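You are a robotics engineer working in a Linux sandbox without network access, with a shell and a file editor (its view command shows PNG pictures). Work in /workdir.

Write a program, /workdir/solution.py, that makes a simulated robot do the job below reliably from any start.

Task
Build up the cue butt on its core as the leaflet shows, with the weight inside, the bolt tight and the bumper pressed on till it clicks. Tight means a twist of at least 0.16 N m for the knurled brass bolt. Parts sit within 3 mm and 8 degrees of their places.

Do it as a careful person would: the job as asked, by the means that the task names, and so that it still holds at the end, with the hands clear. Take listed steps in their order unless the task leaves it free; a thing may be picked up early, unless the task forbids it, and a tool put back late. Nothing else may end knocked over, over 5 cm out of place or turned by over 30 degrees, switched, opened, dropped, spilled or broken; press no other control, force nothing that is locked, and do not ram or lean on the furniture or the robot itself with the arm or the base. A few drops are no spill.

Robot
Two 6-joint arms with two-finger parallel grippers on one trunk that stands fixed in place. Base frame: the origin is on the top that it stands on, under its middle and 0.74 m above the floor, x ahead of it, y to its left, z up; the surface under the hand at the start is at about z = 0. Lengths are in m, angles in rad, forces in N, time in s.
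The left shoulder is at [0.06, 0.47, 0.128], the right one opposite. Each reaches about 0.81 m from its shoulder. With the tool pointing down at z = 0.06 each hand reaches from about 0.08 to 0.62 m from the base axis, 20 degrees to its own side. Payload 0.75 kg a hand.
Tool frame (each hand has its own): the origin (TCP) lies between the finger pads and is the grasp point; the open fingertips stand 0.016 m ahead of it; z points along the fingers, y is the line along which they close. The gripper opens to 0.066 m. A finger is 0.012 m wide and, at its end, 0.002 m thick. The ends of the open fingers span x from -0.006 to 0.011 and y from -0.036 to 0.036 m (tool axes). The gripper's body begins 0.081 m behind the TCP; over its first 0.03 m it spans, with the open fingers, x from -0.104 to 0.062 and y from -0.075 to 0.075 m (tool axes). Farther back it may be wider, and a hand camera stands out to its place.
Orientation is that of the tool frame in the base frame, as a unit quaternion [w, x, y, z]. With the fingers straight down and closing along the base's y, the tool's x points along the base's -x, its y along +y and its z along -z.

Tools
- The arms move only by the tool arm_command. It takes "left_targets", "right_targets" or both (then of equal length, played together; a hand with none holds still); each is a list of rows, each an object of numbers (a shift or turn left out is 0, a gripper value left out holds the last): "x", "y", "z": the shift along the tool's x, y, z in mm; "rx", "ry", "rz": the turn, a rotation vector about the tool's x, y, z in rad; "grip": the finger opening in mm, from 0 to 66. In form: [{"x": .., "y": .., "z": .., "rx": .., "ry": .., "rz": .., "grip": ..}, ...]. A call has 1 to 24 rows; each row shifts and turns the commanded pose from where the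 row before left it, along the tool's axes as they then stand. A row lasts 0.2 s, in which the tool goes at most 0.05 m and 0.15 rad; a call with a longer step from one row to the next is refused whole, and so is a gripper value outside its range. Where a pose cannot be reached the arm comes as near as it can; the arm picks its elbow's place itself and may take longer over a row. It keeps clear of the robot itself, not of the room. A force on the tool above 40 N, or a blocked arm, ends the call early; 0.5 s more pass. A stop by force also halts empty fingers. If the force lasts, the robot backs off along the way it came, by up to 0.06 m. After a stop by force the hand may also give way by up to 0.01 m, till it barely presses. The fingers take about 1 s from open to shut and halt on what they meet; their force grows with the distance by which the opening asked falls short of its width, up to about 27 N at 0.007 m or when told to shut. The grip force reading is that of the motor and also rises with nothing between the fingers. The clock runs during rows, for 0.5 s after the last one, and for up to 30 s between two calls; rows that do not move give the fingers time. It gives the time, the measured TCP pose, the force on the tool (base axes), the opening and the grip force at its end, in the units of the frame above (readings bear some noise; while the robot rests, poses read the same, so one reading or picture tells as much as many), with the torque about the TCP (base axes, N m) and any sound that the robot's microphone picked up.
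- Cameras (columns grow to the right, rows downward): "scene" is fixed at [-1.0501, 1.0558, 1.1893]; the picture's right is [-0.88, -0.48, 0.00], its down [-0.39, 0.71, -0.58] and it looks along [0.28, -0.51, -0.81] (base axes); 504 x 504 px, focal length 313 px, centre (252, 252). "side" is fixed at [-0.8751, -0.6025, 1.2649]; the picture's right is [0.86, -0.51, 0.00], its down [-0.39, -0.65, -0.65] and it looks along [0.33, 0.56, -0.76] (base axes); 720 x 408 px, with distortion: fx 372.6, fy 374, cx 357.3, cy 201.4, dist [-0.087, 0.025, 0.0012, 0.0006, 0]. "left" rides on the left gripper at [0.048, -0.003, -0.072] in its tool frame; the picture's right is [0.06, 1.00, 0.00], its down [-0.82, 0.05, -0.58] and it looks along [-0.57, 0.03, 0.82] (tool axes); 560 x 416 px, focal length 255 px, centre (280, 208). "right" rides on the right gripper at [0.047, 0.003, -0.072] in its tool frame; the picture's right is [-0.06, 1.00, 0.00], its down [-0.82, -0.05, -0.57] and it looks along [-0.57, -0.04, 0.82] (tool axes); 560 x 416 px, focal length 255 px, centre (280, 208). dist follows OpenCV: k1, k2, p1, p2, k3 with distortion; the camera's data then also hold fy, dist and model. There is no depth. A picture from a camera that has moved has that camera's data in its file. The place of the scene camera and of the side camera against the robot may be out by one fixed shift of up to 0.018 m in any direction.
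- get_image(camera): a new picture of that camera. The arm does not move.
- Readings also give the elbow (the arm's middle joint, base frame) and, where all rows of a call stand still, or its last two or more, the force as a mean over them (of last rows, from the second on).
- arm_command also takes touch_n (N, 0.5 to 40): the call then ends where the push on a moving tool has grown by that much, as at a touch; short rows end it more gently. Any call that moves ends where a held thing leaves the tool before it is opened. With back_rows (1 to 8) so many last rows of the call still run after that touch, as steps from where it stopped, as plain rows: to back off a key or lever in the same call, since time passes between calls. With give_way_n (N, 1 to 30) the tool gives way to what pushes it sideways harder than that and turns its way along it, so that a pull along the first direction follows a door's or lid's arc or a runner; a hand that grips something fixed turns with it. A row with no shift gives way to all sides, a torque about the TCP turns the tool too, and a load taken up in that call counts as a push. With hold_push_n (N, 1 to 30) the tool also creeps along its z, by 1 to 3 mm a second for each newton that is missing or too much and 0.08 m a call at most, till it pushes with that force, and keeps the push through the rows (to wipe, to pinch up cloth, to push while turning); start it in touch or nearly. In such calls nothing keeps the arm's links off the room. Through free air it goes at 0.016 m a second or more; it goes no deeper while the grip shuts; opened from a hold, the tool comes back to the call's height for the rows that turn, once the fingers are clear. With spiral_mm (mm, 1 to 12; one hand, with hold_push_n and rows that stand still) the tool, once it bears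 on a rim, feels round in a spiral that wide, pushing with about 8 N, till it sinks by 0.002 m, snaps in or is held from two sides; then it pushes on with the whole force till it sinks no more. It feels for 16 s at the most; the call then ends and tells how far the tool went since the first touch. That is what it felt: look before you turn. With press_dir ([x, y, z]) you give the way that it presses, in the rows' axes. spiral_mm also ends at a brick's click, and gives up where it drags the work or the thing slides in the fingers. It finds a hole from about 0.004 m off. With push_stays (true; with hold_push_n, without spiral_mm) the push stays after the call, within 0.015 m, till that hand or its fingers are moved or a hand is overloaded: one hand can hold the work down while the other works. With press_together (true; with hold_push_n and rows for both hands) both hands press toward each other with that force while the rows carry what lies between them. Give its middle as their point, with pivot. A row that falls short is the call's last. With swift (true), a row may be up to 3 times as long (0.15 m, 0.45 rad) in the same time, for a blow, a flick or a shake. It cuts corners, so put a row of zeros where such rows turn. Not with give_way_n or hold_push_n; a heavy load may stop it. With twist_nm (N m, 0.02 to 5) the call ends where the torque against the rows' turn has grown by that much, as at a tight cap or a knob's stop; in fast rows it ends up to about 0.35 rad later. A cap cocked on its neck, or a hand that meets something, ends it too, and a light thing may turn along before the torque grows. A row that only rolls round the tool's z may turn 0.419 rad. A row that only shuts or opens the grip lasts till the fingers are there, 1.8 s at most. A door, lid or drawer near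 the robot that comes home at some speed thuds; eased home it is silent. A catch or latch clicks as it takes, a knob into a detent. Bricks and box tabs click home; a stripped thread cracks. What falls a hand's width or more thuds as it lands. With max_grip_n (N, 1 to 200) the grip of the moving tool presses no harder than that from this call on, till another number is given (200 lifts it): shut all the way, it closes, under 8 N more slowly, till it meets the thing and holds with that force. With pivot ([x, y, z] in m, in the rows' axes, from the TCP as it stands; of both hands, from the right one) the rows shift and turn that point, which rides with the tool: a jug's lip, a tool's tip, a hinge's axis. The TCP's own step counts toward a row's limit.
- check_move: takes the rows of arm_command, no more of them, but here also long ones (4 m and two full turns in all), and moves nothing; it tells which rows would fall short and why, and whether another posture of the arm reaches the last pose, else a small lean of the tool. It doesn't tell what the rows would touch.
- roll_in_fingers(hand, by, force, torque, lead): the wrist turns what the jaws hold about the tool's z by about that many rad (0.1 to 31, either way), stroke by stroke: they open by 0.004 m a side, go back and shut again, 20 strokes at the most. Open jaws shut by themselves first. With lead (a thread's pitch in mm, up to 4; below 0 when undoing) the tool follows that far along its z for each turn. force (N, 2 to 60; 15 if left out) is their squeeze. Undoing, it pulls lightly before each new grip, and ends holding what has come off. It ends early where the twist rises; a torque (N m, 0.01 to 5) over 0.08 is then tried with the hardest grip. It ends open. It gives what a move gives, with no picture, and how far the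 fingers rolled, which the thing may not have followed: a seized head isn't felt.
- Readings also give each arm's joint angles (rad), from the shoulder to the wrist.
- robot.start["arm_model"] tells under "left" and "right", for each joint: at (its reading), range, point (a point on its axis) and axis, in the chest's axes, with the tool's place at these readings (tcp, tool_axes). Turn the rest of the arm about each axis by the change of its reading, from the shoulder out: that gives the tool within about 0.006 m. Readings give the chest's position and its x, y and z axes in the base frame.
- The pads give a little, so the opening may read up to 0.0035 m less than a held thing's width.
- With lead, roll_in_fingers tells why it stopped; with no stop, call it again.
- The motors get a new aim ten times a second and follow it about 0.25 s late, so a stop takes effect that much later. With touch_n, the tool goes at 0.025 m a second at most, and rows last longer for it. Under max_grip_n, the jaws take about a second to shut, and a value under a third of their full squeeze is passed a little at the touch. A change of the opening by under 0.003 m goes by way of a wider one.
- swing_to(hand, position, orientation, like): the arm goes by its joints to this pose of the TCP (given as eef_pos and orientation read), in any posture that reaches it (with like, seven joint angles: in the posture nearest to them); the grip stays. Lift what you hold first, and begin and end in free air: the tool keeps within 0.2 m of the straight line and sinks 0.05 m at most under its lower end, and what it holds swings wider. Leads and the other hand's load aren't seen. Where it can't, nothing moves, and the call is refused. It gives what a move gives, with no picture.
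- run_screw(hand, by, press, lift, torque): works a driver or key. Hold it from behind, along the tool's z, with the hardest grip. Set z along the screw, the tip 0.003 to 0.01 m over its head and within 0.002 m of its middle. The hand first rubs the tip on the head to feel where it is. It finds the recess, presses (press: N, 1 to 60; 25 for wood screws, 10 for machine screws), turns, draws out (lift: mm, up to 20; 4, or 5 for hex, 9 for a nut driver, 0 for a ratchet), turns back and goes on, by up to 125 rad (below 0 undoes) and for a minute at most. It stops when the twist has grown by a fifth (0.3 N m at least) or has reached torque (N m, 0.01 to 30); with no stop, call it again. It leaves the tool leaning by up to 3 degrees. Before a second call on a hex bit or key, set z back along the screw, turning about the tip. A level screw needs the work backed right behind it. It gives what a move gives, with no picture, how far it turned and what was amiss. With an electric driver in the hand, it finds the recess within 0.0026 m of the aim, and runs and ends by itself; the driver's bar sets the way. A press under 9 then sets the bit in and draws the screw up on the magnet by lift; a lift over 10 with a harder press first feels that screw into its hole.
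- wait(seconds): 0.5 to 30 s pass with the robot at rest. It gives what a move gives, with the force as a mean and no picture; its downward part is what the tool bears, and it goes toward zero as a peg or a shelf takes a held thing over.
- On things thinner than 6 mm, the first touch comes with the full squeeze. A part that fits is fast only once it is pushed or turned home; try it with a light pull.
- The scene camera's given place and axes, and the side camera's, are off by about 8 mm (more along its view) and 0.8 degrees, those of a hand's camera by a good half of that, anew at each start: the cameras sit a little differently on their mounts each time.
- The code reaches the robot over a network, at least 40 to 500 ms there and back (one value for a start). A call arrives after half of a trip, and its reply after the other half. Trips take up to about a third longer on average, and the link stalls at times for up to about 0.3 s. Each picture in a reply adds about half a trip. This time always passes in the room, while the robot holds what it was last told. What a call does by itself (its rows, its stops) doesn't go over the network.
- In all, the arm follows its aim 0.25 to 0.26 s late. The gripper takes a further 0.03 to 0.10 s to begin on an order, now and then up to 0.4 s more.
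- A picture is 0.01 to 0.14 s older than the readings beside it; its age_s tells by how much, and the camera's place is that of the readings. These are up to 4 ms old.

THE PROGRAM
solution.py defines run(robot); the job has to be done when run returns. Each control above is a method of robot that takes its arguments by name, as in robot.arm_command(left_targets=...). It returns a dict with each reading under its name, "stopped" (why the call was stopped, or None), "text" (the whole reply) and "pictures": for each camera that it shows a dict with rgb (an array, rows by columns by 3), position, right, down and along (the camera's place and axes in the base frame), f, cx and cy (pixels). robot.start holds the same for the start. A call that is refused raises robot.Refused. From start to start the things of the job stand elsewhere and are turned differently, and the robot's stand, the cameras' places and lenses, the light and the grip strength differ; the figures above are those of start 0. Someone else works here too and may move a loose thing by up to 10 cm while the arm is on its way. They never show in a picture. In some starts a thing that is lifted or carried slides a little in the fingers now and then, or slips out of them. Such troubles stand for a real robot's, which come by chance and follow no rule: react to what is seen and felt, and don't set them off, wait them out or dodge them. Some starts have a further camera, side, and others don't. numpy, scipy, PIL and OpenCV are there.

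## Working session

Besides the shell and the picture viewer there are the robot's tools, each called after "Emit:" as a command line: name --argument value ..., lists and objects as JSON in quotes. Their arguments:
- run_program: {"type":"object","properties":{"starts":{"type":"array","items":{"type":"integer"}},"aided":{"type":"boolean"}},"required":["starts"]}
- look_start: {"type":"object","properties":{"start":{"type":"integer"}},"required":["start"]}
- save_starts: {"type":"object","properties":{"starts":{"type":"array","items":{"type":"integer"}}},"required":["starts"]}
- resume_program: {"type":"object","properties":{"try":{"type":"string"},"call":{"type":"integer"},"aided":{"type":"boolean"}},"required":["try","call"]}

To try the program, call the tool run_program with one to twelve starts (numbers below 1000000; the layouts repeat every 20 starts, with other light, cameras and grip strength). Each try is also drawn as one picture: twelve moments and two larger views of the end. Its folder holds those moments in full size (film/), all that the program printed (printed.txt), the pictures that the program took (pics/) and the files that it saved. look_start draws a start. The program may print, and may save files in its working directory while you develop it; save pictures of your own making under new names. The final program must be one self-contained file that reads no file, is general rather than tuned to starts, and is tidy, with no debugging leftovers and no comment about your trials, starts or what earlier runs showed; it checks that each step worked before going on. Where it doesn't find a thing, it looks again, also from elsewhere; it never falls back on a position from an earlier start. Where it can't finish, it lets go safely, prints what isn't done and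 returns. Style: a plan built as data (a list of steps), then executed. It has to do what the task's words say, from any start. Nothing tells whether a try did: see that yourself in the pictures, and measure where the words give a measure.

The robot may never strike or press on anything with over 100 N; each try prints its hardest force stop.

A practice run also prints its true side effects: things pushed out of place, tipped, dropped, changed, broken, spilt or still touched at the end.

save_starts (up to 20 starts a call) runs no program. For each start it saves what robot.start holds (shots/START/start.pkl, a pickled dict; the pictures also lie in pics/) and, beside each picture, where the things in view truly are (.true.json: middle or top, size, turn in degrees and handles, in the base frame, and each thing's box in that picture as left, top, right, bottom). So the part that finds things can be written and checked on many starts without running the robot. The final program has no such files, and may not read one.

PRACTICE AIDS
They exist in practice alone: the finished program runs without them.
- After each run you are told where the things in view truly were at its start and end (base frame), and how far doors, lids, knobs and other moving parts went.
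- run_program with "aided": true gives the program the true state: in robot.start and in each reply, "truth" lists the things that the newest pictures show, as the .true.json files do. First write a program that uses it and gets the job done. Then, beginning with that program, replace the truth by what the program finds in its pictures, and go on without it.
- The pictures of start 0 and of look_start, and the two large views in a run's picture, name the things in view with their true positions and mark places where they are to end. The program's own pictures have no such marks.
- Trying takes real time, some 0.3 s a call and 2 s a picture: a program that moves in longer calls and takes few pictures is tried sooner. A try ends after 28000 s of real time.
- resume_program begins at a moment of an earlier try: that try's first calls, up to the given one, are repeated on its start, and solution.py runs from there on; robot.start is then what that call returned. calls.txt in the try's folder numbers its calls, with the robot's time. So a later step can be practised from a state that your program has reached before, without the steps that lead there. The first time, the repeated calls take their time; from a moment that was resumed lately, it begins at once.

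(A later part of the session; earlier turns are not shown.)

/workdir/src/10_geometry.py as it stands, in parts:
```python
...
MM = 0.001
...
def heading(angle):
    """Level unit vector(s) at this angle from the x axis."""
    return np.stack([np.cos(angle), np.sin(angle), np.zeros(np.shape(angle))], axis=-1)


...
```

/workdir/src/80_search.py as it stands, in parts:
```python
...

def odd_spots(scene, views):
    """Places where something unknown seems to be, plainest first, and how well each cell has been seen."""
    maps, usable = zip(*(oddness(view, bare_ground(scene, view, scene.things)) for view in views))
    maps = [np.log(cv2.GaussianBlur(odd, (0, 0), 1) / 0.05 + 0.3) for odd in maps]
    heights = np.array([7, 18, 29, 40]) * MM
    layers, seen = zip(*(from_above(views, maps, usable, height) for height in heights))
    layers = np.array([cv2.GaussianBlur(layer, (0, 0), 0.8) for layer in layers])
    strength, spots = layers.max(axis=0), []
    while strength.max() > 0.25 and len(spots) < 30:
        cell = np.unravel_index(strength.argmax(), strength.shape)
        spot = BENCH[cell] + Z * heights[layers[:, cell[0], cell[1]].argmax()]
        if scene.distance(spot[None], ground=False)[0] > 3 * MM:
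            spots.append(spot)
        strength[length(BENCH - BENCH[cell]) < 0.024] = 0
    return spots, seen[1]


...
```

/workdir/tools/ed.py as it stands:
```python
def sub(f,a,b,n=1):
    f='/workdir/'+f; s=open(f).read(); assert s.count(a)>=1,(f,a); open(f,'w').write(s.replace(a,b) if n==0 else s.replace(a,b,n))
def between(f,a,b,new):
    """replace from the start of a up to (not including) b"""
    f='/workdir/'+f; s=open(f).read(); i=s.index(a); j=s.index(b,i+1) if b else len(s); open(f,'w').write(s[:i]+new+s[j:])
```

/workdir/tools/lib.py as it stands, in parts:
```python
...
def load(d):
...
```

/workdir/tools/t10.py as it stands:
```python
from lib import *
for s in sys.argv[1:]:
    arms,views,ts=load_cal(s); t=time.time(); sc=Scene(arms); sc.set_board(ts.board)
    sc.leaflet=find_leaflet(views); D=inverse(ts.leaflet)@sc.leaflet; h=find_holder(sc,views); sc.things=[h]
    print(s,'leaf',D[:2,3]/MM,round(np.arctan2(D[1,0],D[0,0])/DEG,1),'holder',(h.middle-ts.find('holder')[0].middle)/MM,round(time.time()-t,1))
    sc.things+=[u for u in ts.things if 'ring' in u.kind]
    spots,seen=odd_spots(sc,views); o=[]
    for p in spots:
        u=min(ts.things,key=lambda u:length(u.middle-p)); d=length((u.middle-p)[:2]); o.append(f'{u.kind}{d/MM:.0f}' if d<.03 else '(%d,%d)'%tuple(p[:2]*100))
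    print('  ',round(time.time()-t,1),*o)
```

```bash
cd /workdir; python - <<'E'
import pickle,numpy as np
log=pickle.load(open('runs/016_start12/log.pkl','rb'))
for e in log:
    r=e['res']
    if 'left_width' in r: last=r
    if e['kind']=='get_image':
        T={o['name'].split()[-1] if 'ring' not in o['name'] else o['name'][:3]:o for o in r['truth']}
        print(e['n'],'w',last['left_width'],last['left_gripper_force'],'tq',last['left_torque'],*[(k,int(T[k]['yaw']),T[k]['tilt'],T[k]['foot_top_z']) for k in('holder','cap','bolt')],int(T['red']['yaw']))
E
ls runs/016_start12/pics | grep png | tr '\n' ' '
```

```text
2 w 0.0225 32.2 tq [-0.01, 0.09, 0.15] ('holder', -90, 0, [0.009, 0.175]) ('cap', -170, 1, [0.156, 0.176]) ('bolt', -113, 0, [0.162, 0.188]) -84
5 w 0.0225 32.4 tq [-0.32, -0.08, 0.15] ('holder', -91, 0, [0.009, 0.175]) ('cap', 177, 0, [0.156, 0.176]) ('bolt', -131, 0, [0.162, 0.188]) -88
8 w 0.0225 32.1 tq [-0.12, 0.11, 0.14] ('holder', -91, 0, [0.009, 0.175]) ('cap', 175, 0, [0.156, 0.176]) ('bolt', -148, 0, [0.162, 0.188]) -89
11 w 0.0225 31.7 tq [0.01, -0.04, 0.21] ('holder', -96, 0, [0.009, 0.174]) ('cap', 169, 0, [0.156, 0.176]) ('bolt', -165, 0, [0.162, 0.188]) -95
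14 w 0.0223 31.7 tq [0.05, 0.02, 0.32] ('holder', -96, 0, [0.009, 0.174]) ('cap', 167, 0, [0.156, 0.176]) ('bolt', -173, 0, [0.162, 0.188]) -96
17 w 0.0228 32.9 tq [0.15, 0.07, 0.27] ('holder', -98, 0, [0.009, 0.174]) ('cap', 165, 0, [0.156, 0.176]) ('bolt', -177, 0, [0.162, 0.188]) -99
20 w 0.0225 32.4 tq [-0.01, 0.03, 0.32] ('holder', -101, 0, [0.009, 0.174]) ('cap', 161, 0, [0.156, 0.176]) ('bolt', 179, 0, [0.162, 0.188]) -102
23 w 0.0221 32.1 tq [-0.01, 0.05, 0.39] ('holder', -101, 0, [0.009, 0.174]) ('cap', 160, 0, [0.156, 0.176]) ('bolt', 178, 0, [0.162, 0.188]) -103
25 w 0.0221 32.1 tq [0.31, 0.3, 0.2] ('holder', -101, 0, [0.009, 0.174]) ('cap', 160, 0, [0.156, 0.176]) ('bolt', 178, 0, [0.162, 0.188]) -103
27 w 0.0226 32.8 tq [-0.13, 0.18, 0.36] ('holder', -101, 0, [0.009, 0.174]) ('cap', 159, 0, [0.156, 0.176]) ('bolt', 177, 0, [0.162, 0.188]) -103
29 w 0.0223 32.1 tq [0.04, 0.11, 0.28] ('holder', -101, 0, [0.009, 0.174]) ('cap', 159, 0, [0.156, 0.176]) ('bolt', 177, 0, [0.162, 0.188]) -104
31 w 0.0225 32.3 tq [0.11, 0.27, 0.35] ('holder', -101, 0, [0.009, 0.174]) ('cap', 159, 0, [0.156, 0.176]) ('bolt', 176, 0, [0.162, 0.188]) -104
33 w 0.0226 32.5 tq [0.76, 0.28, 0.06] ('holder', -101, 0, [0.009, 0.174]) ('cap', 159, 0, [0.155, 0.176]) ('bolt', 176, 0, [0.162, 0.188]) -104
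35 w 0.0226 32.6 tq [0.69, 0.25, 0.1] ('holder', -101, 0, [0.009, 0.175]) ('cap', 156, 1, [0.155, 0.176]) ('bolt', 169, 0, [0.162, 0.188]) -107
37 w 0.0226 32.9 tq [0.46, 0.17, 0.17] ('holder', -101, 0, [0.009, 0.175]) ('cap', 150, 1, [0.155, 0.176]) ('bolt', 162, 0, [0.162, 0.188]) -111
39 w 0.0227 32.2 tq [0.46, 0.19, 0.12] ('holder', -101, 0, [0.009, 0.175]) ('cap', 144, 2, [0.155, 0.176]) ('bolt', 155, 0, [0.161, 0.188]) -117
41 w 0.0227 32.5 tq [0.9, 0.33, 0.17] ('holder', -101, 0, [0.009, 0.175]) ('cap', 137, 2, [0.155, 0.176]) ('bolt', 148, 0, [0.161, 0.188]) -123
43 w 0.0227 32.7 tq [0.84, 0.36, 0.16] ('holder', -101, 0, [0.009, 0.175]) ('cap', 131, 2, [0.155, 0.176]) ('bolt', 141, 0, [0.161, 0.187]) -129
45 w 0.0227 33.4 tq [0.46, 0.16, 0.22] ('holder', -102, 0, [0.009, 0.175]) ('cap', 124, 2, [0.154, 0.176]) ('bolt', 134, 0, [0.161, 0.187]) -135
47 w 0.0227 32.7 tq [0.88, 0.27, 0.19] ('holder', -102, 0, [0.009, 0.175]) ('cap', 117, 2, [0.154, 0.176]) ('bolt', 127, 0, [0.161, 0.187]) -140
49 w 0.0227 33.3 tq [0.97, 0.22, 0.2] ('holder', -102, 0, [0.009, 0.175]) ('cap', 111, 2, [0.154, 0.176]) ('bolt', 120, 0, [0.161, 0.187]) -144
500_left.png 503_left.png 506_left.png 510_left.png 513_left.png 516_left.png 519_left.png 522_left.png 524_left.png 526_left.png 528_left.png 530_left.png 532_left.png 534_left.png 536_left.png 538_left.png 540_left.png 542_left.png 544_left.png 546_left.png 548_left.png 
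```

```bash
cd /workdir; python - <<'E'
import sys; sys.path.insert(0,'tools')
from ed import *
sub('src/80_search.py','def odd_spots(','''def without_streaks(strength):
    """A map less whatever runs on in a line for longer than any part does: edges and long shadows."""
    widened, streaks = cv2.dilate(strength, np.ones((3, 3))), 0
    for end in np.round(14 * heading(np.arange(20) * np.pi / 20)[:, :2]).astype(int):
        line = cv2.line(np.zeros((29, 29), np.uint8), (14 - end).tolist(), (14 + end).tolist(), 1)
        streaks = np.maximum(streaks, cv2.morphologyEx(widened, cv2.MORPH_OPEN, line))
    return strength - streaks


def odd_spots(''')
sub('src/80_search.py','layers = np.array([cv2.GaussianBlur(layer, (0, 0), 0.8) for layer in layers])','layers = np.array([without_streaks(cv2.GaussianBlur(layer, (0, 0), 0.8)) for layer in layers])')
sub('src/80_search.py','strength.max() > 0.25','strength.max() > 0.15')
sub('tools/t10.py',"o.append(f'{u.kind}{d/MM:.0f}' if d<.03 else '(%d,%d)'%tuple(p[:2]*100))","o.append(f'{u.kind.upper()}{d/MM:.0f}' if d<.03 else '(%d,%d)'%tuple(p[:2]*100))")
sub('tools/t10.py',"print(s,'leaf'","0 and print(s,'leaf'")
sub('tools/t10.py',"print('  ',round(time.time()-t,1),*o)","print(s,round(time.time()-t,1),len(o),*o[:18])")
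E
python tools/t10.py 0 1 3 4 5 6 7 8 9 10
```

```text
0 6.2 30 BUMPER1 CAP7 SLEEVE6 CAP17 BOLT9 SLEEVE18 (-1,40) BLACK RING12 (-4,42) (10,-36) WEIGHT3 (16,-42) (40,-28) (15,-40) SLEEVE22 CAP21 (16,-50) (34,-16)
1 4.7 30 SLEEVE5 BUMPER4 CAP11 CAP15 BOLT5 (10,-36) WEIGHT2 (16,-42) SLEEVE20 (16,42) (2,-36) (13,-38) (16,50) (-1,-39) (-3,-40) (15,-40) (-5,-41) (15,40)
3 5.5 30 BUMPER3 SLEEVE9 SLEEVE18 CAP4 WEIGHT2 BOLT4 (24,-5) CAP21 (-3,-40) (2,-36) (10,-36) (4,-3) (15,40) (12,-37) (-1,-39) (16,-42) SLEEVE18 (-3,38)
4 6.0 30 BUMPER7 CAP12 SLEEVE9 SLEEVE16 CAP14 WEIGHT1 BOLT4 SLEEVE19 (16,-42) (16,-51) BUMPER23 (16,42) (29,-15) BUMPER21 BLACK RING18 (17,-48) SLEEVE24 (-2,-36)
5 6.3 30 BUMPER5 CAP8 CAP16 WEIGHT1 BOLT6 SLEEVE14 SLEEVE10 (16,42) BUMPER26 (16,-42) (10,-36) (2,-36) (16,40) (30,-15) (12,-37) BUMPER21 (37,-25) CAP23
6 6.0 30 BUMPER4 SLEEVE8 CAP5 BOLT12 CAP19 SLEEVE16 (16,-42) SLEEVE26 SLEEVE24 WEIGHT1 (24,-6) (1,36) (16,-51) (10,-36) SLEEVE27 (37,36) (15,-40) BUMPER20
7 6.0 30 BUMPER10 SLEEVE8 CAP9 BOLT7 CAP16 SLEEVE17 CAP20 WEIGHT3 BUMPER14 (16,42) (24,-5) BUMPER21 SLEEVE26 (8,24) (16,50) SLEEVE19 (10,35) (-5,-25)
8 5.8 30 SLEEVE12 BUMPER10 SLEEVE15 CAP10 SLEEVE25 CAP14 SLEEVE20 WEIGHT1 BOLT8 (37,31) BUMPER15 (16,42) (10,36) (-2,-6) (-2,6) BUMPER23 (17,-48) (15,-40)
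9 5.5 30 CAP10 SLEEVE8 CAP14 BUMPER9 SLEEVE16 WEIGHT1 BOLT4 BUMPER16 (16,42) (24,-6) SLEEVE20 (16,50) CAP24 (8,24) (-2,36) (-1,9) (10,36) CAP21
10 6.6 30 SLEEVE2 BUMPER4 WEIGHT2 CAP13 BOLT12 SLEEVE23 (39,-9) CAP12 (-12,-4) SLEEVE26 (-13,-6) SLEEVE25 WEIGHT23 (-2,-6) (-3,5) (-2,27) (-2,30) (13,-37)
```

```bash
cd /workdir; ls; wc -l src/*.py; cat src/10_geometry.py src/20_arm.py
```

```text
__pycache__
dev
pics
runs
shots
solution.py
src
start0
tools
v
  141 src/10_geometry.py
  166 src/20_arm.py
  119 src/30_view.py
  147 src/40_calibrate.py
   96 src/50_shapes.py
   97 src/60_fit.py
  144 src/70_scene.py
  209 src/80_search.py
  114 src/85_grasp.py
  171 src/90_job.py
 1404 total
"""Build up a cue butt on its core, with two arms and their hand cameras.

The arms are first calibrated against the parts board.  Every part is a body of revolution; it is
found by its colour and then measured by fitting its outline to the pictures, before it is gripped,
in the fingers, and on the core.  Lengths are in m and angles in rad unless said otherwise.
"""

from dataclasses import dataclass, field, replace
from functools import cached_property

import cv2
import numpy as np
from scipy.linalg import block_diag
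from scipy.optimize import least_squares
from scipy.spatial.transform import Rotation

MM = 0.001
DEG = np.pi / 180
X, Y, Z = np.eye(3)


class Setback(Exception):
    """A move did not turn out as planned; the step may be tried again."""


class GiveUp(Exception):
    """The job cannot be carried on."""


# ------------------------------------------------------------------------------------- geometry


def unit(v):
    return v / (np.linalg.norm(v, axis=-1, keepdims=True) + 1e-12)


def dot(a, b):
    return np.sum(a * b, axis=-1)


def length(v):
    return np.linalg.norm(v, axis=-1)


def angle_between(a, b):
    return np.arccos(np.clip(dot(unit(a), unit(b)), -1, 1))


def heading(angle):
    """Level unit vector(s) at this angle from the x axis."""
    return np.stack([np.cos(angle), np.sin(angle), np.zeros(np.shape(angle))], axis=-1)


def axes_along(axis):
    """Axes whose z is this one and whose y is level."""
    level = unit(np.cross(Z, axis) + 1e-9 * Y)
    return np.column_stack([np.cross(level, axis), level, axis])


def rotation(vector):
    return Rotation.from_rotvec(vector).as_matrix()


def rotation_vector(matrix):
    return Rotation.from_matrix(matrix).as_rotvec()


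def about(axis, angle):
    """Rotation(s) about a coordinate axis, given as 0, 1 or 2."""
    i, j = (axis + 1) % 3, (axis + 2) % 3
    out = np.zeros(np.shape(angle) + (3, 3))
    out[..., axis, axis] = 1
    out[..., i, i] = out[..., j, j] = np.cos(angle)
    out[..., j, i] = np.sin(angle)
    out[..., i, j] = -np.sin(angle)
    return out


def frame(axes, origin):
    """Homogeneous transform(s)."""
    out = np.zeros(np.broadcast_shapes(np.shape(axes)[:-2], np.shape(origin)[:-1]) + (4, 4))
    out[..., :3, :3], out[..., :3, 3], out[..., 3, 3] = axes, origin, 1
    return out


def nudge(six):
    """The transform of a shift and a rotation vector."""
    return frame(rotation(six[3:]), six[:3])


def shifted(pose, shift):
    return frame(pose[..., :3, :3], pose[..., :3, 3] + shift)


def backed(pose, distance):
    """The pose drawn back along its own z."""
    return shifted(pose, -np.asarray(distance)[..., None] * pose[..., :3, 2])


def apply(pose, points):
    return points @ np.swapaxes(pose[..., :3, :3], -1, -2) + (pose[..., None, :3, 3] if pose.ndim > 2 else pose[:3, 3])


def inverse(pose):
    return np.linalg.inv(pose)


def downward(yaw, lean=0.0):
    """Axes of a hand that points down, its camera looking toward yaw; lean < 0 points it that way too."""
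    return about(2, yaw) @ about(1, np.pi + lean)


def distance_to_segment(points, a, b):
    along = np.clip(dot(points - a, b - a) / dot(b - a, b - a), 0, 1)
    return length(points - a - along[..., None] * (b - a))


def outside(beyond):
    """Signed distance from a box, given how far a point is beyond each pair of its faces."""
    return length(np.maximum(beyond, 0)) + np.minimum(beyond.max(axis=-1), 0)


@dataclass(frozen=True, eq=False)
class Place:
    """Where a body of revolution is: the middle of its foot and the direction of its upper end."""

    foot: np.ndarray
    axis: np.ndarray = field(default_factory=Z.copy)

    def moved(self, pose):
        return Place(apply(pose, self.foot), pose[:3, :3] @ self.axis)

    def point(self, height):
        return self.foot + height * self.axis

    def raised(self, height):
        return Place(self.point(height), self.axis)

    @property
    def tilt(self):
        return angle_between(self.axis, Z)


# ----------------------------------------------------------------------------------------- arms

UPPER_ARM, ELBOW_SET, FOREARM, HAND = np.hypot(0.3, 0.06), np.arctan2(0.06, 0.3), 0.3, 0.2
JOINT_RANGE = np.array([[-2.6, -0.56, 0.4, -2.9, 0.3, -2.95], [2.6, 1.15, 3.0, 2.9, 2.13, 2.95]])
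JOINT_FRICTION = np.array([3.5, 12.0, 9.0, 3.5, 4.0, 5.0]) * 1e-3  # how far a joint trails its aim
JOINT_SAG = np.array([0.0, 14.0, 9.0, 0.0, 0.0, 0.0]) * 1e-3
EASE_IN = np.array([0.4, 0.7, 0.9, 1.0, 1.0, 1.0])[:, None]  # shares of a move's last step
OPEN = 66 * MM


class Arm:
    """One arm: its kinematics, its calibration and moves that allow for the joints' friction.

    `joints` and `pose` are the true ones, that is the motors' readings with the calibration applied.
    """

    def __init__(self, robot, side):
        self.robot, self.side = robot, side
        self.sign = 1 if side == "left" else -1
        self.shoulder = np.add(robot.start["chest position"], robot.start["arm_model"][side]["point"][1])
        self.offset = np.zeros(6)  # true joint angles less the read ones
        self.slack = np.eye(4)  # the fingers' frame in that of the wrist
        self.note(robot.start)
        self.given_mount = inverse(self.read_pose) @ camera_frame(robot.start["pictures"][side])
        self.mount = self.given_mount  # the camera in the fingers' frame
        self.wood = None  # the board's log colour, as this camera shows it
        self.aim = self.read_pose
        self.lag = -JOINT_SAG  # aim less reading, friction apart
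        self.way = np.zeros(6)  # which way each joint went last
        self.load = None  # the thing in the fingers, placed in their frame

    def links(self, q):
        """Elbow, wrist and tool frame at these joint angles."""
        q = np.moveaxis(q, -1, 0)
        waist = about(2, q[0])
        elbow = self.shoulder + UPPER_ARM * (waist @ about(1, q[1] + ELBOW_SET))[..., 2]
        forearm = waist @ about(1, q[1] + q[2])
        wrist = elbow + FOREARM * forearm[..., 2]
        axes = forearm @ about(2, q[3]) @ about(1, q[4]) @ about(2, q[5])
        return elbow, wrist, frame(axes, wrist + HAND * axes[..., 2])

    def solve(self, tool):
        """Joint angles for a tool frame, elbow up; NaN where it is out of reach."""
        wrist = tool[..., :3, 3] - HAND * tool[..., :3, 2] - self.shoulder
        waist, out = np.arctan2(wrist[..., 1], wrist[..., 0]), length(wrist[..., :2])
        cos = (dot(wrist, wrist) - UPPER_ARM**2 - FOREARM**2) / (2 * UPPER_ARM * FOREARM)
        bend = np.arccos(np.where(np.abs(cos) <= 1, cos, np.nan))
        upper = np.arctan2(out, wrist[..., 2]) - np.arctan2(FOREARM * np.sin(bend), UPPER_ARM + FOREARM * cos)
        m = np.swapaxes(about(2, waist) @ about(1, upper + bend), -1, -2) @ tool[..., :3, :3]
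        roll, spin = np.arctan2(m[..., 1, 2], m[..., 0, 2]), np.arctan2(m[..., 2, 1], -m[..., 2, 0])
        pitch = np.arccos(np.clip(m[..., 2, 2], -1, 1))
        return np.stack([waist, upper - ELBOW_SET, bend + ELBOW_SET, roll, pitch, spin], axis=-1)

    def pose_at(self, q):
        return self.links(q)[2] @ self.slack

    def joints_for(self, pose):
        return self.solve(pose @ inverse(self.slack))

    def room(self, q):
        """How far the joints are from the ends of their ranges; negative if they are beyond."""
        read = q - self.offset
        return np.nan_to_num(np.minimum(read - JOINT_RANGE[0], JOINT_RANGE[1] - read).min(axis=-1), nan=-1)

    @property
    def joints(self):
        return self.read_joints + self.offset

    @property
    def pose(self):
        return self.pose_at(self.joints)

    def note(self, reply):
        w, *xyz = reply[f"{self.side}_orientation"]
        self.read_pose = frame(Rotation.from_quat([*xyz, w]).as_matrix(), reply[f"{self.side}_eef_pos"])
        self.read_joints = self.solve(self.read_pose)
        self.width = reply[f"{self.side}_width"]
        self.reply = reply

    def anchor(self):
        """In free air, give the arm an absolute aim, so that the aim is known exactly again."""
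        aim = self.links(self.read_joints - JOINT_SAG)[2]
        *xyz, w = map(float, Rotation.from_matrix(aim[:3, :3]).as_quat())
        target = {"position": aim[:3, 3].tolist(), "orientation": [w, *xyz]}
        self.note(self.robot.swing_to(hand=self.side, like=list(self.reply[f"{self.side}_joint angles"]), **target))
        self.aim, self.lag, self.way = aim, -JOINT_SAG, np.zeros(6)

    def send(self, aims, grip=None, **options):
        """Command these tool frames, one a row; a call that is cut short is a setback."""
        for first in range(0, len(aims), 24):
            rows, last = [], self.aim
            for aim in aims[first : first + 24]:
                step = inverse(last) @ aim
                values = [*(step[:3, 3] / MM), *rotation_vector(step[:3, :3])]
                rows.append(dict(zip(("x", "y", "z", "rx", "ry", "rz"), map(float, values))))
                last = aim
            if grip is not None:
                rows[0]["grip"] = float(np.clip(grip / MM, 0, 66))
            reply = self.robot.arm_command(**{f"{self.side}_targets": rows}, **options)
            self.note(reply)
            self.aim = last
            if reply["stopped"] or "as far as the arm can" in reply["text"]:
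                self.aim = self.read_pose
                raise Setback(f"the {self.side} arm stopped short ({reply['stopped'] or 'out of reach'})")

    def grip(self, width, **options):
        self.send([self.aim] * 2, grip=width, **options)

    def follow(self, path, learn=0.7, **options):
        """Go through these joint angles, one set a row, each joint aimed ahead by its friction."""
        path = np.vstack([self.joints, path])
        path = np.vstack([path[:-1], path[-2] + EASE_IN * (path[-1] - path[-2])])
        aims = []
        for before, after in zip(path, path[1:]):
            self.way = np.clip(self.way + (after - before) / 0.002, -1, 1)
            aims.append(after - self.offset + self.lag + self.way * JOINT_FRICTION)
        self.send(self.within_row_limits(self.links(np.array(aims))[2]), **options)
        self.lag = self.lag + learn * np.clip(path[-1] - self.joints, -0.02, 0.02)

    def within_row_limits(self, aims):
        out, last = [], self.aim
        for aim in aims:
            step = inverse(last) @ aim
            six = np.r_[step[:3, 3], rotation_vector(step[:3, :3])]
            count = int(max(length(six[:3]) / 0.048, length(six[3:]) / 0.145)) + 1
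            out += [last @ nudge(six * k / count) for k in range(1, count + 1)]
            last = aim
        return out

    def line(self, start, end, step):
        """Joint angles along the straight line between two poses, without the first."""
        turn, shift = rotation_vector(end[:3, :3] @ start[:3, :3].T), end[:3, 3] - start[:3, 3]
        count = int(max(length(shift) / step, length(turn) / 0.1)) + 1
        share = np.arange(count + 1)[:, None] / count
        path = self.joints_for(frame(rotation(share * turn) @ start[:3, :3], start[:3, 3] + share * shift))
        if not np.all(np.abs(np.diff(path, axis=0)) < 1):
            raise Setback(f"the {self.side} arm cannot follow a straight line there")
        return path[1:]

    def slide(self, pose, speed=0.06, **options):
        self.follow(self.line(self.pose, pose, speed * 0.2), **options)

    def settle(self, pose, onward, point=np.zeros(3), within=0.6 * MM, tries=6):
        """Bring a point of the hand exactly onto its line of travel, every joint set going that way.

        A joint that sticks cannot be nudged; so the hand backs off and comes in again each time.
        """
        goal = self.joints_for(pose)
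        step = goal - self.joints_for(shifted(pose, -10 * MM * onward))
        back = np.where(step > 0, 1, -1) * np.maximum(np.abs(step), 3.5 * JOINT_FRICTION)
        for attempt in range(tries):
            self.follow([goal - back, goal - back, goal], learn=0.9 if attempt < 2 else 0.6)
            miss = apply(self.pose, point) - apply(pose, point)
            if length(miss - 0.7 * dot(miss, onward) * onward) < within * (1 + 0.15 * attempt):
                break

    def look(self):
        """A picture from this hand's camera."""
        return View(self, self.robot.get_image(camera=self.side)["pictures"][self.side])


def camera_frame(picture):
    u, _, v = np.linalg.svd(np.column_stack([picture["right"], picture["down"], picture["along"]]))
    return frame(u @ v, picture["position"])
```

```bash
cd /workdir; ls src; cat src/0*.py; cat src/30_view.py src/40_calibrate.py src/50_shapes.py
```

```text
10_geometry.py
20_arm.py
30_view.py
40_calibrate.py
50_shapes.py
60_fit.py
70_scene.py
80_search.py
85_grasp.py
90_job.py


# ------------------------------------------------------------------------------------- pictures

# Edges of one finger that the hand's camera sees, from the tip back; y counts from the pad outward.
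FINGER_EDGES = MM * np.array(
    [
        [[7.71, 1.57, 15.92], [12.67, 12.46, -8.8]],  # the outer edge on the camera's side
        [[6.94, 0.0, 16.08], [-2.09, -0.12, 15.83]],  # the tip
        [[-2.09, -0.12, 15.83], [-11.06, 2.4, -8.8]],  # the inner edge on the far side
    ]
)
TONES = np.array([[1 / 3, 1 / 3, 1 / 3], [1, -1, 0], [0, 1, -1]], np.float32).T


def finger_edges(width):
    """Ends of those edges for both fingers, in the tool's frame."""
    return np.array([(FINGER_EDGES + Y * width / 2) * [1, side, 1] for side in (1, -1)])


def along_edges(ends, count):
    """Points and tangents along straight edges, given by their ends."""
    ends = np.reshape(ends, (-1, 1, 2, 3))
    span = ends[:, :, 1] - ends[:, :, 0]
    points = ends[:, :, 0] + np.linspace(0.1, 0.9, count)[:, None] * span
    return points.reshape(-1, 3), np.broadcast_to(unit(span), points.shape).reshape(-1, 3)


def sample(image, pixels):
    """Values of an image at these (column, row) places."""
    flat = np.reshape(pixels, (-1, 2)).astype(np.float32)
    padded = np.resize(flat, (len(flat) // 1024 + 1, 1024, 2)) if len(flat) else np.zeros((1, 1, 2), np.float32)
    values = cv2.remap(image, padded, None, cv2.INTER_LINEAR, borderMode=cv2.BORDER_REPLICATE)
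    return values.reshape(-1, *image.shape[2:])[: len(flat)].reshape(np.shape(pixels)[:-1] + image.shape[2:])


class View:
    """A picture from a hand's camera, with the hand's place at that moment."""

    def __init__(self, arm, picture):
        self.arm, self.width = arm, arm.width
        self.rgb = cv2.GaussianBlur(picture["rgb"].astype(np.float32), (0, 0), 0.6)
        self.focal = picture["f"]
        self.middle = np.array([picture["cx"], picture["cy"]]) - 0.5
        self.read_joints = arm.solve(camera_frame(picture) @ inverse(arm.given_mount))
        self.edge_maps = None, None
        self.refresh()

    def refresh(self):
        """Apply the arm's present calibration, and mark what the fingers leave clear."""
        self.hand = self.arm.pose_at(self.read_joints + self.arm.offset)
        self.camera = self.hand @ self.arm.mount
        self.eye = self.camera[:3, 3]
        covered = np.zeros(self.rgb.shape[:2], np.uint8)
        for outer, tip, inner in self.project(finger_edges(self.width), self.arm.mount):
            knuckle = outer[0] + 100 * unit(outer[1] - outer[0])
            side = np.array([900 * np.sign(knuckle[0] - outer[0, 0]), 0])
            root = inner[0] + 600 * unit(inner[1] - inner[0])
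            corners = [outer[0], tip[0], tip[1], root, root + side, knuckle + side, knuckle]
            cv2.fillPoly(covered, [np.round(corners).astype(np.int32)], 1)
        covered[[0, -1]] = covered[:, [0, -1]] = 1
        self.clear = 1 - cv2.dilate(covered, np.ones((7, 7))).astype(np.float32)

    def project(self, points, camera=None):
        camera = self.camera if camera is None else camera
        local = (points - camera[:3, 3]) @ camera[:3, :3]
        return self.focal * local[..., :2] / np.maximum(local[..., 2:], 1e-4) + self.middle

    def shows(self, points):
        return sample(self.clear, self.project(points)) > 0.5

    def on_level(self, pixels, height):
        """Where the rays through these pixels meet a level plane."""
        flat = (pixels - self.middle) / self.focal
        rays = np.concatenate([flat, np.ones_like(flat[..., :1])], axis=-1) @ self.camera[:3, :3].T
        return self.eye + rays * (height - self.eye[2]) / np.minimum(rays[..., 2:], -1e-3)

    def tones(self, rgb):
        """Brightness, redness and yellowness of colours, against those of the board's wood."""
        return (np.log(rgb + 5) - self.arm.wood) @ TONES

    def normals(self, points, tangents, camera=None):
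        along = unit(self.project(points + 1e-4 * tangents, camera) - self.project(points, camera))
        return along[..., ::-1] * [1, -1]

    def find_edges(self, points, tangents, reach, camera=None):
        """For each point of an outline: the picture's nearest good edge, its normal and its contrast."""
        pixels, normals = self.project(points, camera), self.normals(points, tangents, camera)
        steps = np.arange(-reach - 1, reach + 1.01, 0.5)
        lines = pixels[:, None] + steps[:, None] * normals[:, None]
        sideways = (normals[:, ::-1] * [1, -1])[:, None]
        strip = sample(self.rgb, np.array([lines - sideways, lines, lines + sideways])).mean(axis=0)
        slope = length(strip[:, 2:] - strip[:, :-2])
        before, here, after = slope[:, :-2], slope[:, 1:-1], slope[:, 2:]
        merit = np.sqrt(here) * ((here >= before) & (here > after)) * np.exp(-0.5 * (steps[2:-2] / reach) ** 2)
        best = np.arange(len(points)), merit.argmax(axis=1)
        bend = np.minimum(before[best] - 2 * here[best] + after[best], -1e-6)
        offsets = steps[2:-2][best[1]] + np.clip(0.25 * (before[best] - after[best]) / bend, -0.25, 0.25)
        return pixels + offsets[:, None] * normals, normals, here[best] * (merit[best] > 0)

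    def edges(self, blur):
        """For each of eight directions, how plain an edge that faces it is near each pixel."""
        if self.edge_maps[0] != blur:
            soft = cv2.GaussianBlur(self.rgb, (0, 0), 0.4 * blur)
            gx, gy = (cv2.Sobel(soft, cv2.CV_32F, k, 1 - k, scale=max(1, 0.6 * blur) / 8) for k in (1, 0))
            xx, xy, yy = dot(gx, gx), dot(gx, gy), dot(gy, gy)
            maps = []
            for c, s, _ in np.float32(heading(np.arange(8) * np.pi / 8)):
                facing = np.maximum(c * c * xx + 2 * c * s * xy + s * s * yy, 0)
                plain = np.tanh(np.maximum(np.sqrt(facing) - 2.5, 0) / 8) * (facing / (xx + yy + 1e-6)) ** 2
                plain = cv2.dilate(plain, np.ones((3, 3)), iterations=round(0.6 * blur))
                maps.append(np.where(self.clear, cv2.GaussianBlur(plain, (0, 0), 0.6 * blur), 0.3))
            self.edge_maps = blur, np.float16(maps)
        return self.edge_maps[1]


def trust(contrast):
    """How much an edge of this contrast counts, from 0 to 1."""
    return np.clip((contrast - 4) / 10, 0, 1)


# ---------------------------------------------------------------------------------- calibration

BOARD_HALF = np.array([0.095, 0.27])
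BOARD_TOP, PEDESTAL_TOP = 9 * MM, 17 * MM
RING_RADIUS = 15.45 * MM
DARK, BLUISH, REDDISH = np.array([[-0.33, -0.33, -0.33], [-1, 0, 1], [1.5, -1.5, 0]])  # of log colours
# The rings as they are laid out on the board: x and y from its middle, thickness, what marks them out.
BOARD_RINGS = [
    (-0.050, 0.115, 5 * MM, DARK),
    (-0.050, -0.115, 5 * MM, DARK),
    (0.015, 0.115, 5 * MM, DARK),
    (0.015, -0.115, 5 * MM, DARK),
    (-0.050, 0.178, 8 * MM, DARK),
    (-0.050, -0.178, 8 * MM, DARK),
    (0.015, 0.178, 5 * MM, REDDISH),
    (-0.030, 0.241, 5 * MM, BLUISH),
]
RING_MIDDLES = np.array([(x, y, PEDESTAL_TOP + thickness / 2) for x, y, thickness, _ in BOARD_RINGS])


def level_frame(x, y, yaw):
    return frame(about(2, yaw), np.stack([x, y, np.zeros(np.shape(x))], axis=-1))


def calibrate_mount(view):
    """Find where the camera sits against the fingers, from their outline in a picture."""
    arm = view.arm
    points, tangents = along_edges(finger_edges(view.width), 12)
    dark = cv2.GaussianBlur(np.clip((75 - view.rgb.max(axis=2)) / 30, 0, 1), (0, 0), 1)
    rim = cv2.GaussianBlur(np.hypot(*np.gradient(dark)), (0, 0), 1.5)
    shifts = MM * np.mgrid[-12:13, -12:13, -14:15:2].reshape(3, -1).T
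    score = sample(rim, view.project(points - shifts[:, None], arm.given_mount)).sum(axis=1)
    values = np.r_[shifts[score.argmax()], np.zeros(3)]
    spread = np.repeat([0.02, 0.01], 3)

    def mount(values):
        return shifted(frame(rotation(values[3:]) @ arm.given_mount[:3, :3], arm.given_mount[:3, 3]), values[:3])

    for reach in (5, 3, 2, 1.5):
        found, normals, contrast = view.find_edges(points, tangents, reach, mount(values))

        def misses(v):
            return np.r_[dot(view.project(points, mount(v)) - found, normals) * trust(contrast), v / spread]

        result = least_squares(misses, values, loss="soft_l1", f_scale=0.3, x_scale=MM)
        values = result.x
    arm.mount = mount(values)
    return np.mean((np.abs(result.fun[:-6]) < 0.6) * trust(contrast))


def spot_rings(view):
    """Match the board's pattern of rings to a picture: ring numbers, their pixels, the board's place."""
    cell, corner, shape = 2.5 * MM, np.array([-0.15, -0.55]), (300, 440)
    ground = np.dstack([*(np.indices(shape) * cell + corner[:, None, None]), np.full(shape, RING_MIDDLES[0, 2])])
    colours = np.log(sample(view.rgb, view.project(ground)) + 10)
    usable = cv2.erode(np.float32(view.shows(ground) & (length(ground - view.eye) < 0.62)), np.ones((17, 17)))
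    radius = cell * np.hypot(*np.mgrid[-10:11, -10:11])
    band, rest = np.abs(radius - 12.5 * MM) < 3 * MM, np.abs(radius - 22 * MM) < 3 * MM
    band, rest = (cv2.filter2D(colours, -1, kernel / kernel.sum()) for kernel in (band, rest))
    stands_out = (band - rest) * (usable * (rest @ BLUISH < -0.24) * (rest @ REDDISH < 0.3))[..., None]
    likeness = [np.float32(stands_out @ mark) for *_, mark in BOARD_RINGS]
    boards = np.mgrid[0.05:0.45:0.005, -0.25:0.25:0.005, -0.3:0.31:0.05].reshape(3, -1)
    cells = (apply(level_frame(*boards), RING_MIDDLES)[..., :2] - corner) / cell
    lenient = [cv2.blur(cv2.dilate(np.clip(like, 0, 0.45), np.ones((5, 5))), (5, 5)) for like in likeness]
    best = sum(sample(like, cells[:, k, ::-1]) for k, like in enumerate(lenient)).argmax()
    numbers, pixels = [], []
    for k, like in enumerate(likeness):
        near = like * (length(np.moveaxis(np.indices(shape), 0, -1) - cells[best, k]) < 7)
        if near.max() > 0.2:
            numbers.append(k)
            pixels.append(view.project(ground[np.unravel_index(near.argmax(), shape)]))
    return numbers, np.array(pixels), boards[:, best]


def board_outline(eye):
    """Points and tangents of the board's and its rings' outlines, in the board's frame."""
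    corners = np.c_[BOARD_HALF * [[-1, -1], [1, -1], [1, 1], [-1, 1]], np.full(4, BOARD_TOP)]
    points, tangents = along_edges(np.stack([corners, np.roll(corners, 1, axis=0)], axis=1), 30)
    sharp = dot(np.cross(Z, tangents), eye - points) < 0  # the side under the edge does not show
    parts = [(points, tangents * sharp[:, None])]
    outward = heading(np.arange(20) * np.pi / 10)
    for x, y, thickness, _ in BOARD_RINGS:
        points = np.array([x, y, PEDESTAL_TOP]) + RING_RADIUS * outward
        points[:, 2] += thickness * (dot(outward, eye - points) < 0)
        parts.append((points, np.cross(Z, outward)))
    return map(np.vstack, zip(*parts))


def calibrate(arms, views):
    """Find the arms' joint offsets and the board's frame from pictures of the board."""
    spotted = [(view, *spot_rings(view)) for view in views]
    board = max(spotted, key=lambda entry: len(entry[1]))[3]
    spotted = [entry for entry in spotted if len(entry[1]) >= 3 and length((entry[3] - board) * [1, 1, 0.2]) < 0.085]
    if any(sum(entry[0].arm is arm for entry in spotted) < 2 for arm in arms):
        raise Setback("the board was not seen well enough")
    values = np.r_[board, np.zeros(12 * len(arms))]
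    spread = np.tile(np.r_[np.array([2, 1.5, 1.5, 4, 2, 3]) * DEG, [1.5 * MM] * 3, [0.5 * DEG] * 3], len(arms))

    def cameras(values):
        """Each picture's camera in the board's frame."""
        for arm, own in zip(arms, values[3:].reshape(-1, 12)):
            arm.offset, arm.slack = own[:6], nudge(own[6:])
        to_board = inverse(level_frame(*values[:3]))
        return {view: to_board @ view.arm.pose_at(view.read_joints + view.arm.offset) @ view.arm.mount for view in views}

    def adjust(values, misses, scale):
        def total(v):
            return np.concatenate([*misses(cameras(v)), v[3:] / spread * scale / 2])

        def soften(squares):
            """Cauchy's loss for the pictures, plain squares for the prior."""
            plain = np.arange(len(squares)) >= len(squares) - len(spread)
            fall = np.where(plain, 1, 1 / (1 + squares))
            return np.array([np.where(plain, squares, np.log1p(squares)), fall, 0 * fall])

        return least_squares(total, values, loss=soften, f_scale=scale, x_scale=0.01, max_nfev=12).x

    def ring_misses(at):
        return [(view.project(RING_MIDDLES[k], at[view]) - pixels).ravel() for view, k, pixels, _ in spotted]

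    for scale in (12, 5, 2):
        values = adjust(values, ring_misses, scale)
    for reach in (5, 3, 2.5):
        edges = []
        for view, camera in cameras(values).items():
            points, tangents = board_outline(camera[:3, 3])
            found, normals, contrast = view.find_edges(points, tangents, reach, camera)
            weights = trust(contrast) * sample(view.clear, view.project(points, camera))
            edges.append((view, points, found, normals * weights[:, None] * 0.4))
        values = adjust(values, lambda at: [dot(v.project(p, at[v]) - f, n) for v, p, f, n in edges], reach / 8)
    fitted = np.concatenate([length(miss.reshape(-1, 2)) for miss in ring_misses(cameras(values))])
    for view in views:
        view.refresh()
    if np.median(fitted) > 6:
        raise Setback("the pictures of the board do not agree")
    board = level_frame(*values[:3])
    calibrate_colours(arms, views, board)
    return board


def calibrate_colours(arms, views, board):
    wood = apply(board, np.c_[np.mgrid[-8:9, -26:27].reshape(2, -1).T / 100, np.full(17 * 53, BOARD_TOP)])
    for arm in arms:
        colours = [sample(view.rgb, view.project(wood[view.shows(wood)])) for view in views if view.arm is arm]
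        arm.wood = np.log(np.median(np.vstack(colours), axis=0) + 5)


# --------------------------------------------------------------------------------------- things


@dataclass(frozen=True, eq=False)
class Shape:
    """A body of revolution: a pile of drums (radius, bottom, top) and further rims (radius, height)."""

    drums: np.ndarray
    rims: np.ndarray

    @cached_property
    def height(self):
        return max([*self.drums[:, 2], *self.rims[:, 1]])

    @cached_property
    def radius(self):
        return self.drums[:, 0].max()


def turned(*drums, rims=()):
    """A shape from its sizes in mm."""
    return Shape(MM * np.array(drums, float), MM * np.reshape(rims, (-1, 2)))


def tube(height, hole):
    return turned((RING_RADIUS / MM, 0, height), rims=[(hole, 0), (hole, height)])


CORE_TOP = [(7.8, 165), (5.5, 165)]  # the rims of its end
SHAPES = {
    "black ring": tube(5, 10),
    "checked ring": tube(8, 10.5),
    "red ring": tube(5, 10),
    "blue ring": tube(5, 10),
    "sleeve": tube(50, 10),
    "cap": tube(19.5, 9.3),
    "weight": turned((5, 1, 39), rims=[(3.8, 0), (3.8, 40)]),
    "bolt": turned((4, 0, 2.6), (4.9, 2.6, 14.2), (12, 14.2, 25.1), rims=[(11, 26.1)]),
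    "bumper": turned((15.2, 1.3, 15.4), rims=[(13.9, 18), (13, 0)]),
    "holder": turned((61.8, 0, 14.5), (23.5, 14.5, 32.2), (15.45, 32.2, 56), (9, 56, 163.6), rims=CORE_TOP),
}


@dataclass(eq=False)
class Thing:
    kind: str
    place: Place
    shape: Shape = None

    def __post_init__(self):
        self.shape = self.shape or SHAPES[self.kind]

    @property
    def middle(self):
        return self.place.point(self.shape.height / 2)

    def at(self, place):
        return replace(self, place=place)

    def moved(self, pose):
        return self.at(self.place.moved(pose))

    def distance(self, points):
        """Signed distance from its surface; holes count as filled."""
        offset = points - self.place.foot
        up = offset @ self.place.axis
        out = np.sqrt(np.maximum(dot(offset, offset) - up**2, 0))
        beyond = [(out - radius, np.maximum(bottom - up, up - top)) for radius, bottom, top in self.shape.drums]
        return outside(np.moveaxis(beyond, 1, -1)).min(axis=0)

    def spokes(self, count):
        return heading((np.arange(count) + 0.5) * 2 * np.pi / count) @ axes_along(self.place.axis).T

    def skin(self, count=8):
        """Points on its rims and half way between them."""
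        rows = [(r, h) for r, bottom, top in self.shape.drums for h in (bottom, (bottom + top) / 2, top)]
        return np.vstack([self.place.point(h) + r * self.spokes(count) for r, h in rows])

    def may_hide(self, points, eye):
        size = np.hypot(self.shape.radius, self.shape.height / 2) + 2 * MM
        return np.any(distance_to_segment(self.middle, points, eye) < size)

    def hides(self, points, eye, shrink=0.25 * MM):
        """Whether it stands between the eye and each of these points."""
        offset, ray = points - self.place.foot, eye - points
        up, climb = offset @ self.place.axis, ray @ self.place.axis + 1e-12
        a, b, c = dot(ray, ray) - climb**2 + 1e-12, dot(offset, ray) - up * climb, dot(offset, offset) - up**2
        hidden = np.zeros(np.shape(up), bool)
        for radius, bottom, top in self.shape.drums + shrink * np.array([-1, 1, -1]):
            spread = np.sqrt(np.maximum(b**2 - a * (c - radius**2), 0))
            ends = np.sort([(bottom - up) / climb, (top - up) / climb], axis=0)
            enter, leave = np.maximum((-b - spread) / a, ends[0]), np.minimum((-b + spread) / a, ends[1])
            hidden |= np.maximum(enter, 0) < np.minimum(leave, 1)
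        return hiddencat: 'src/0*.py': No such file or directory
```

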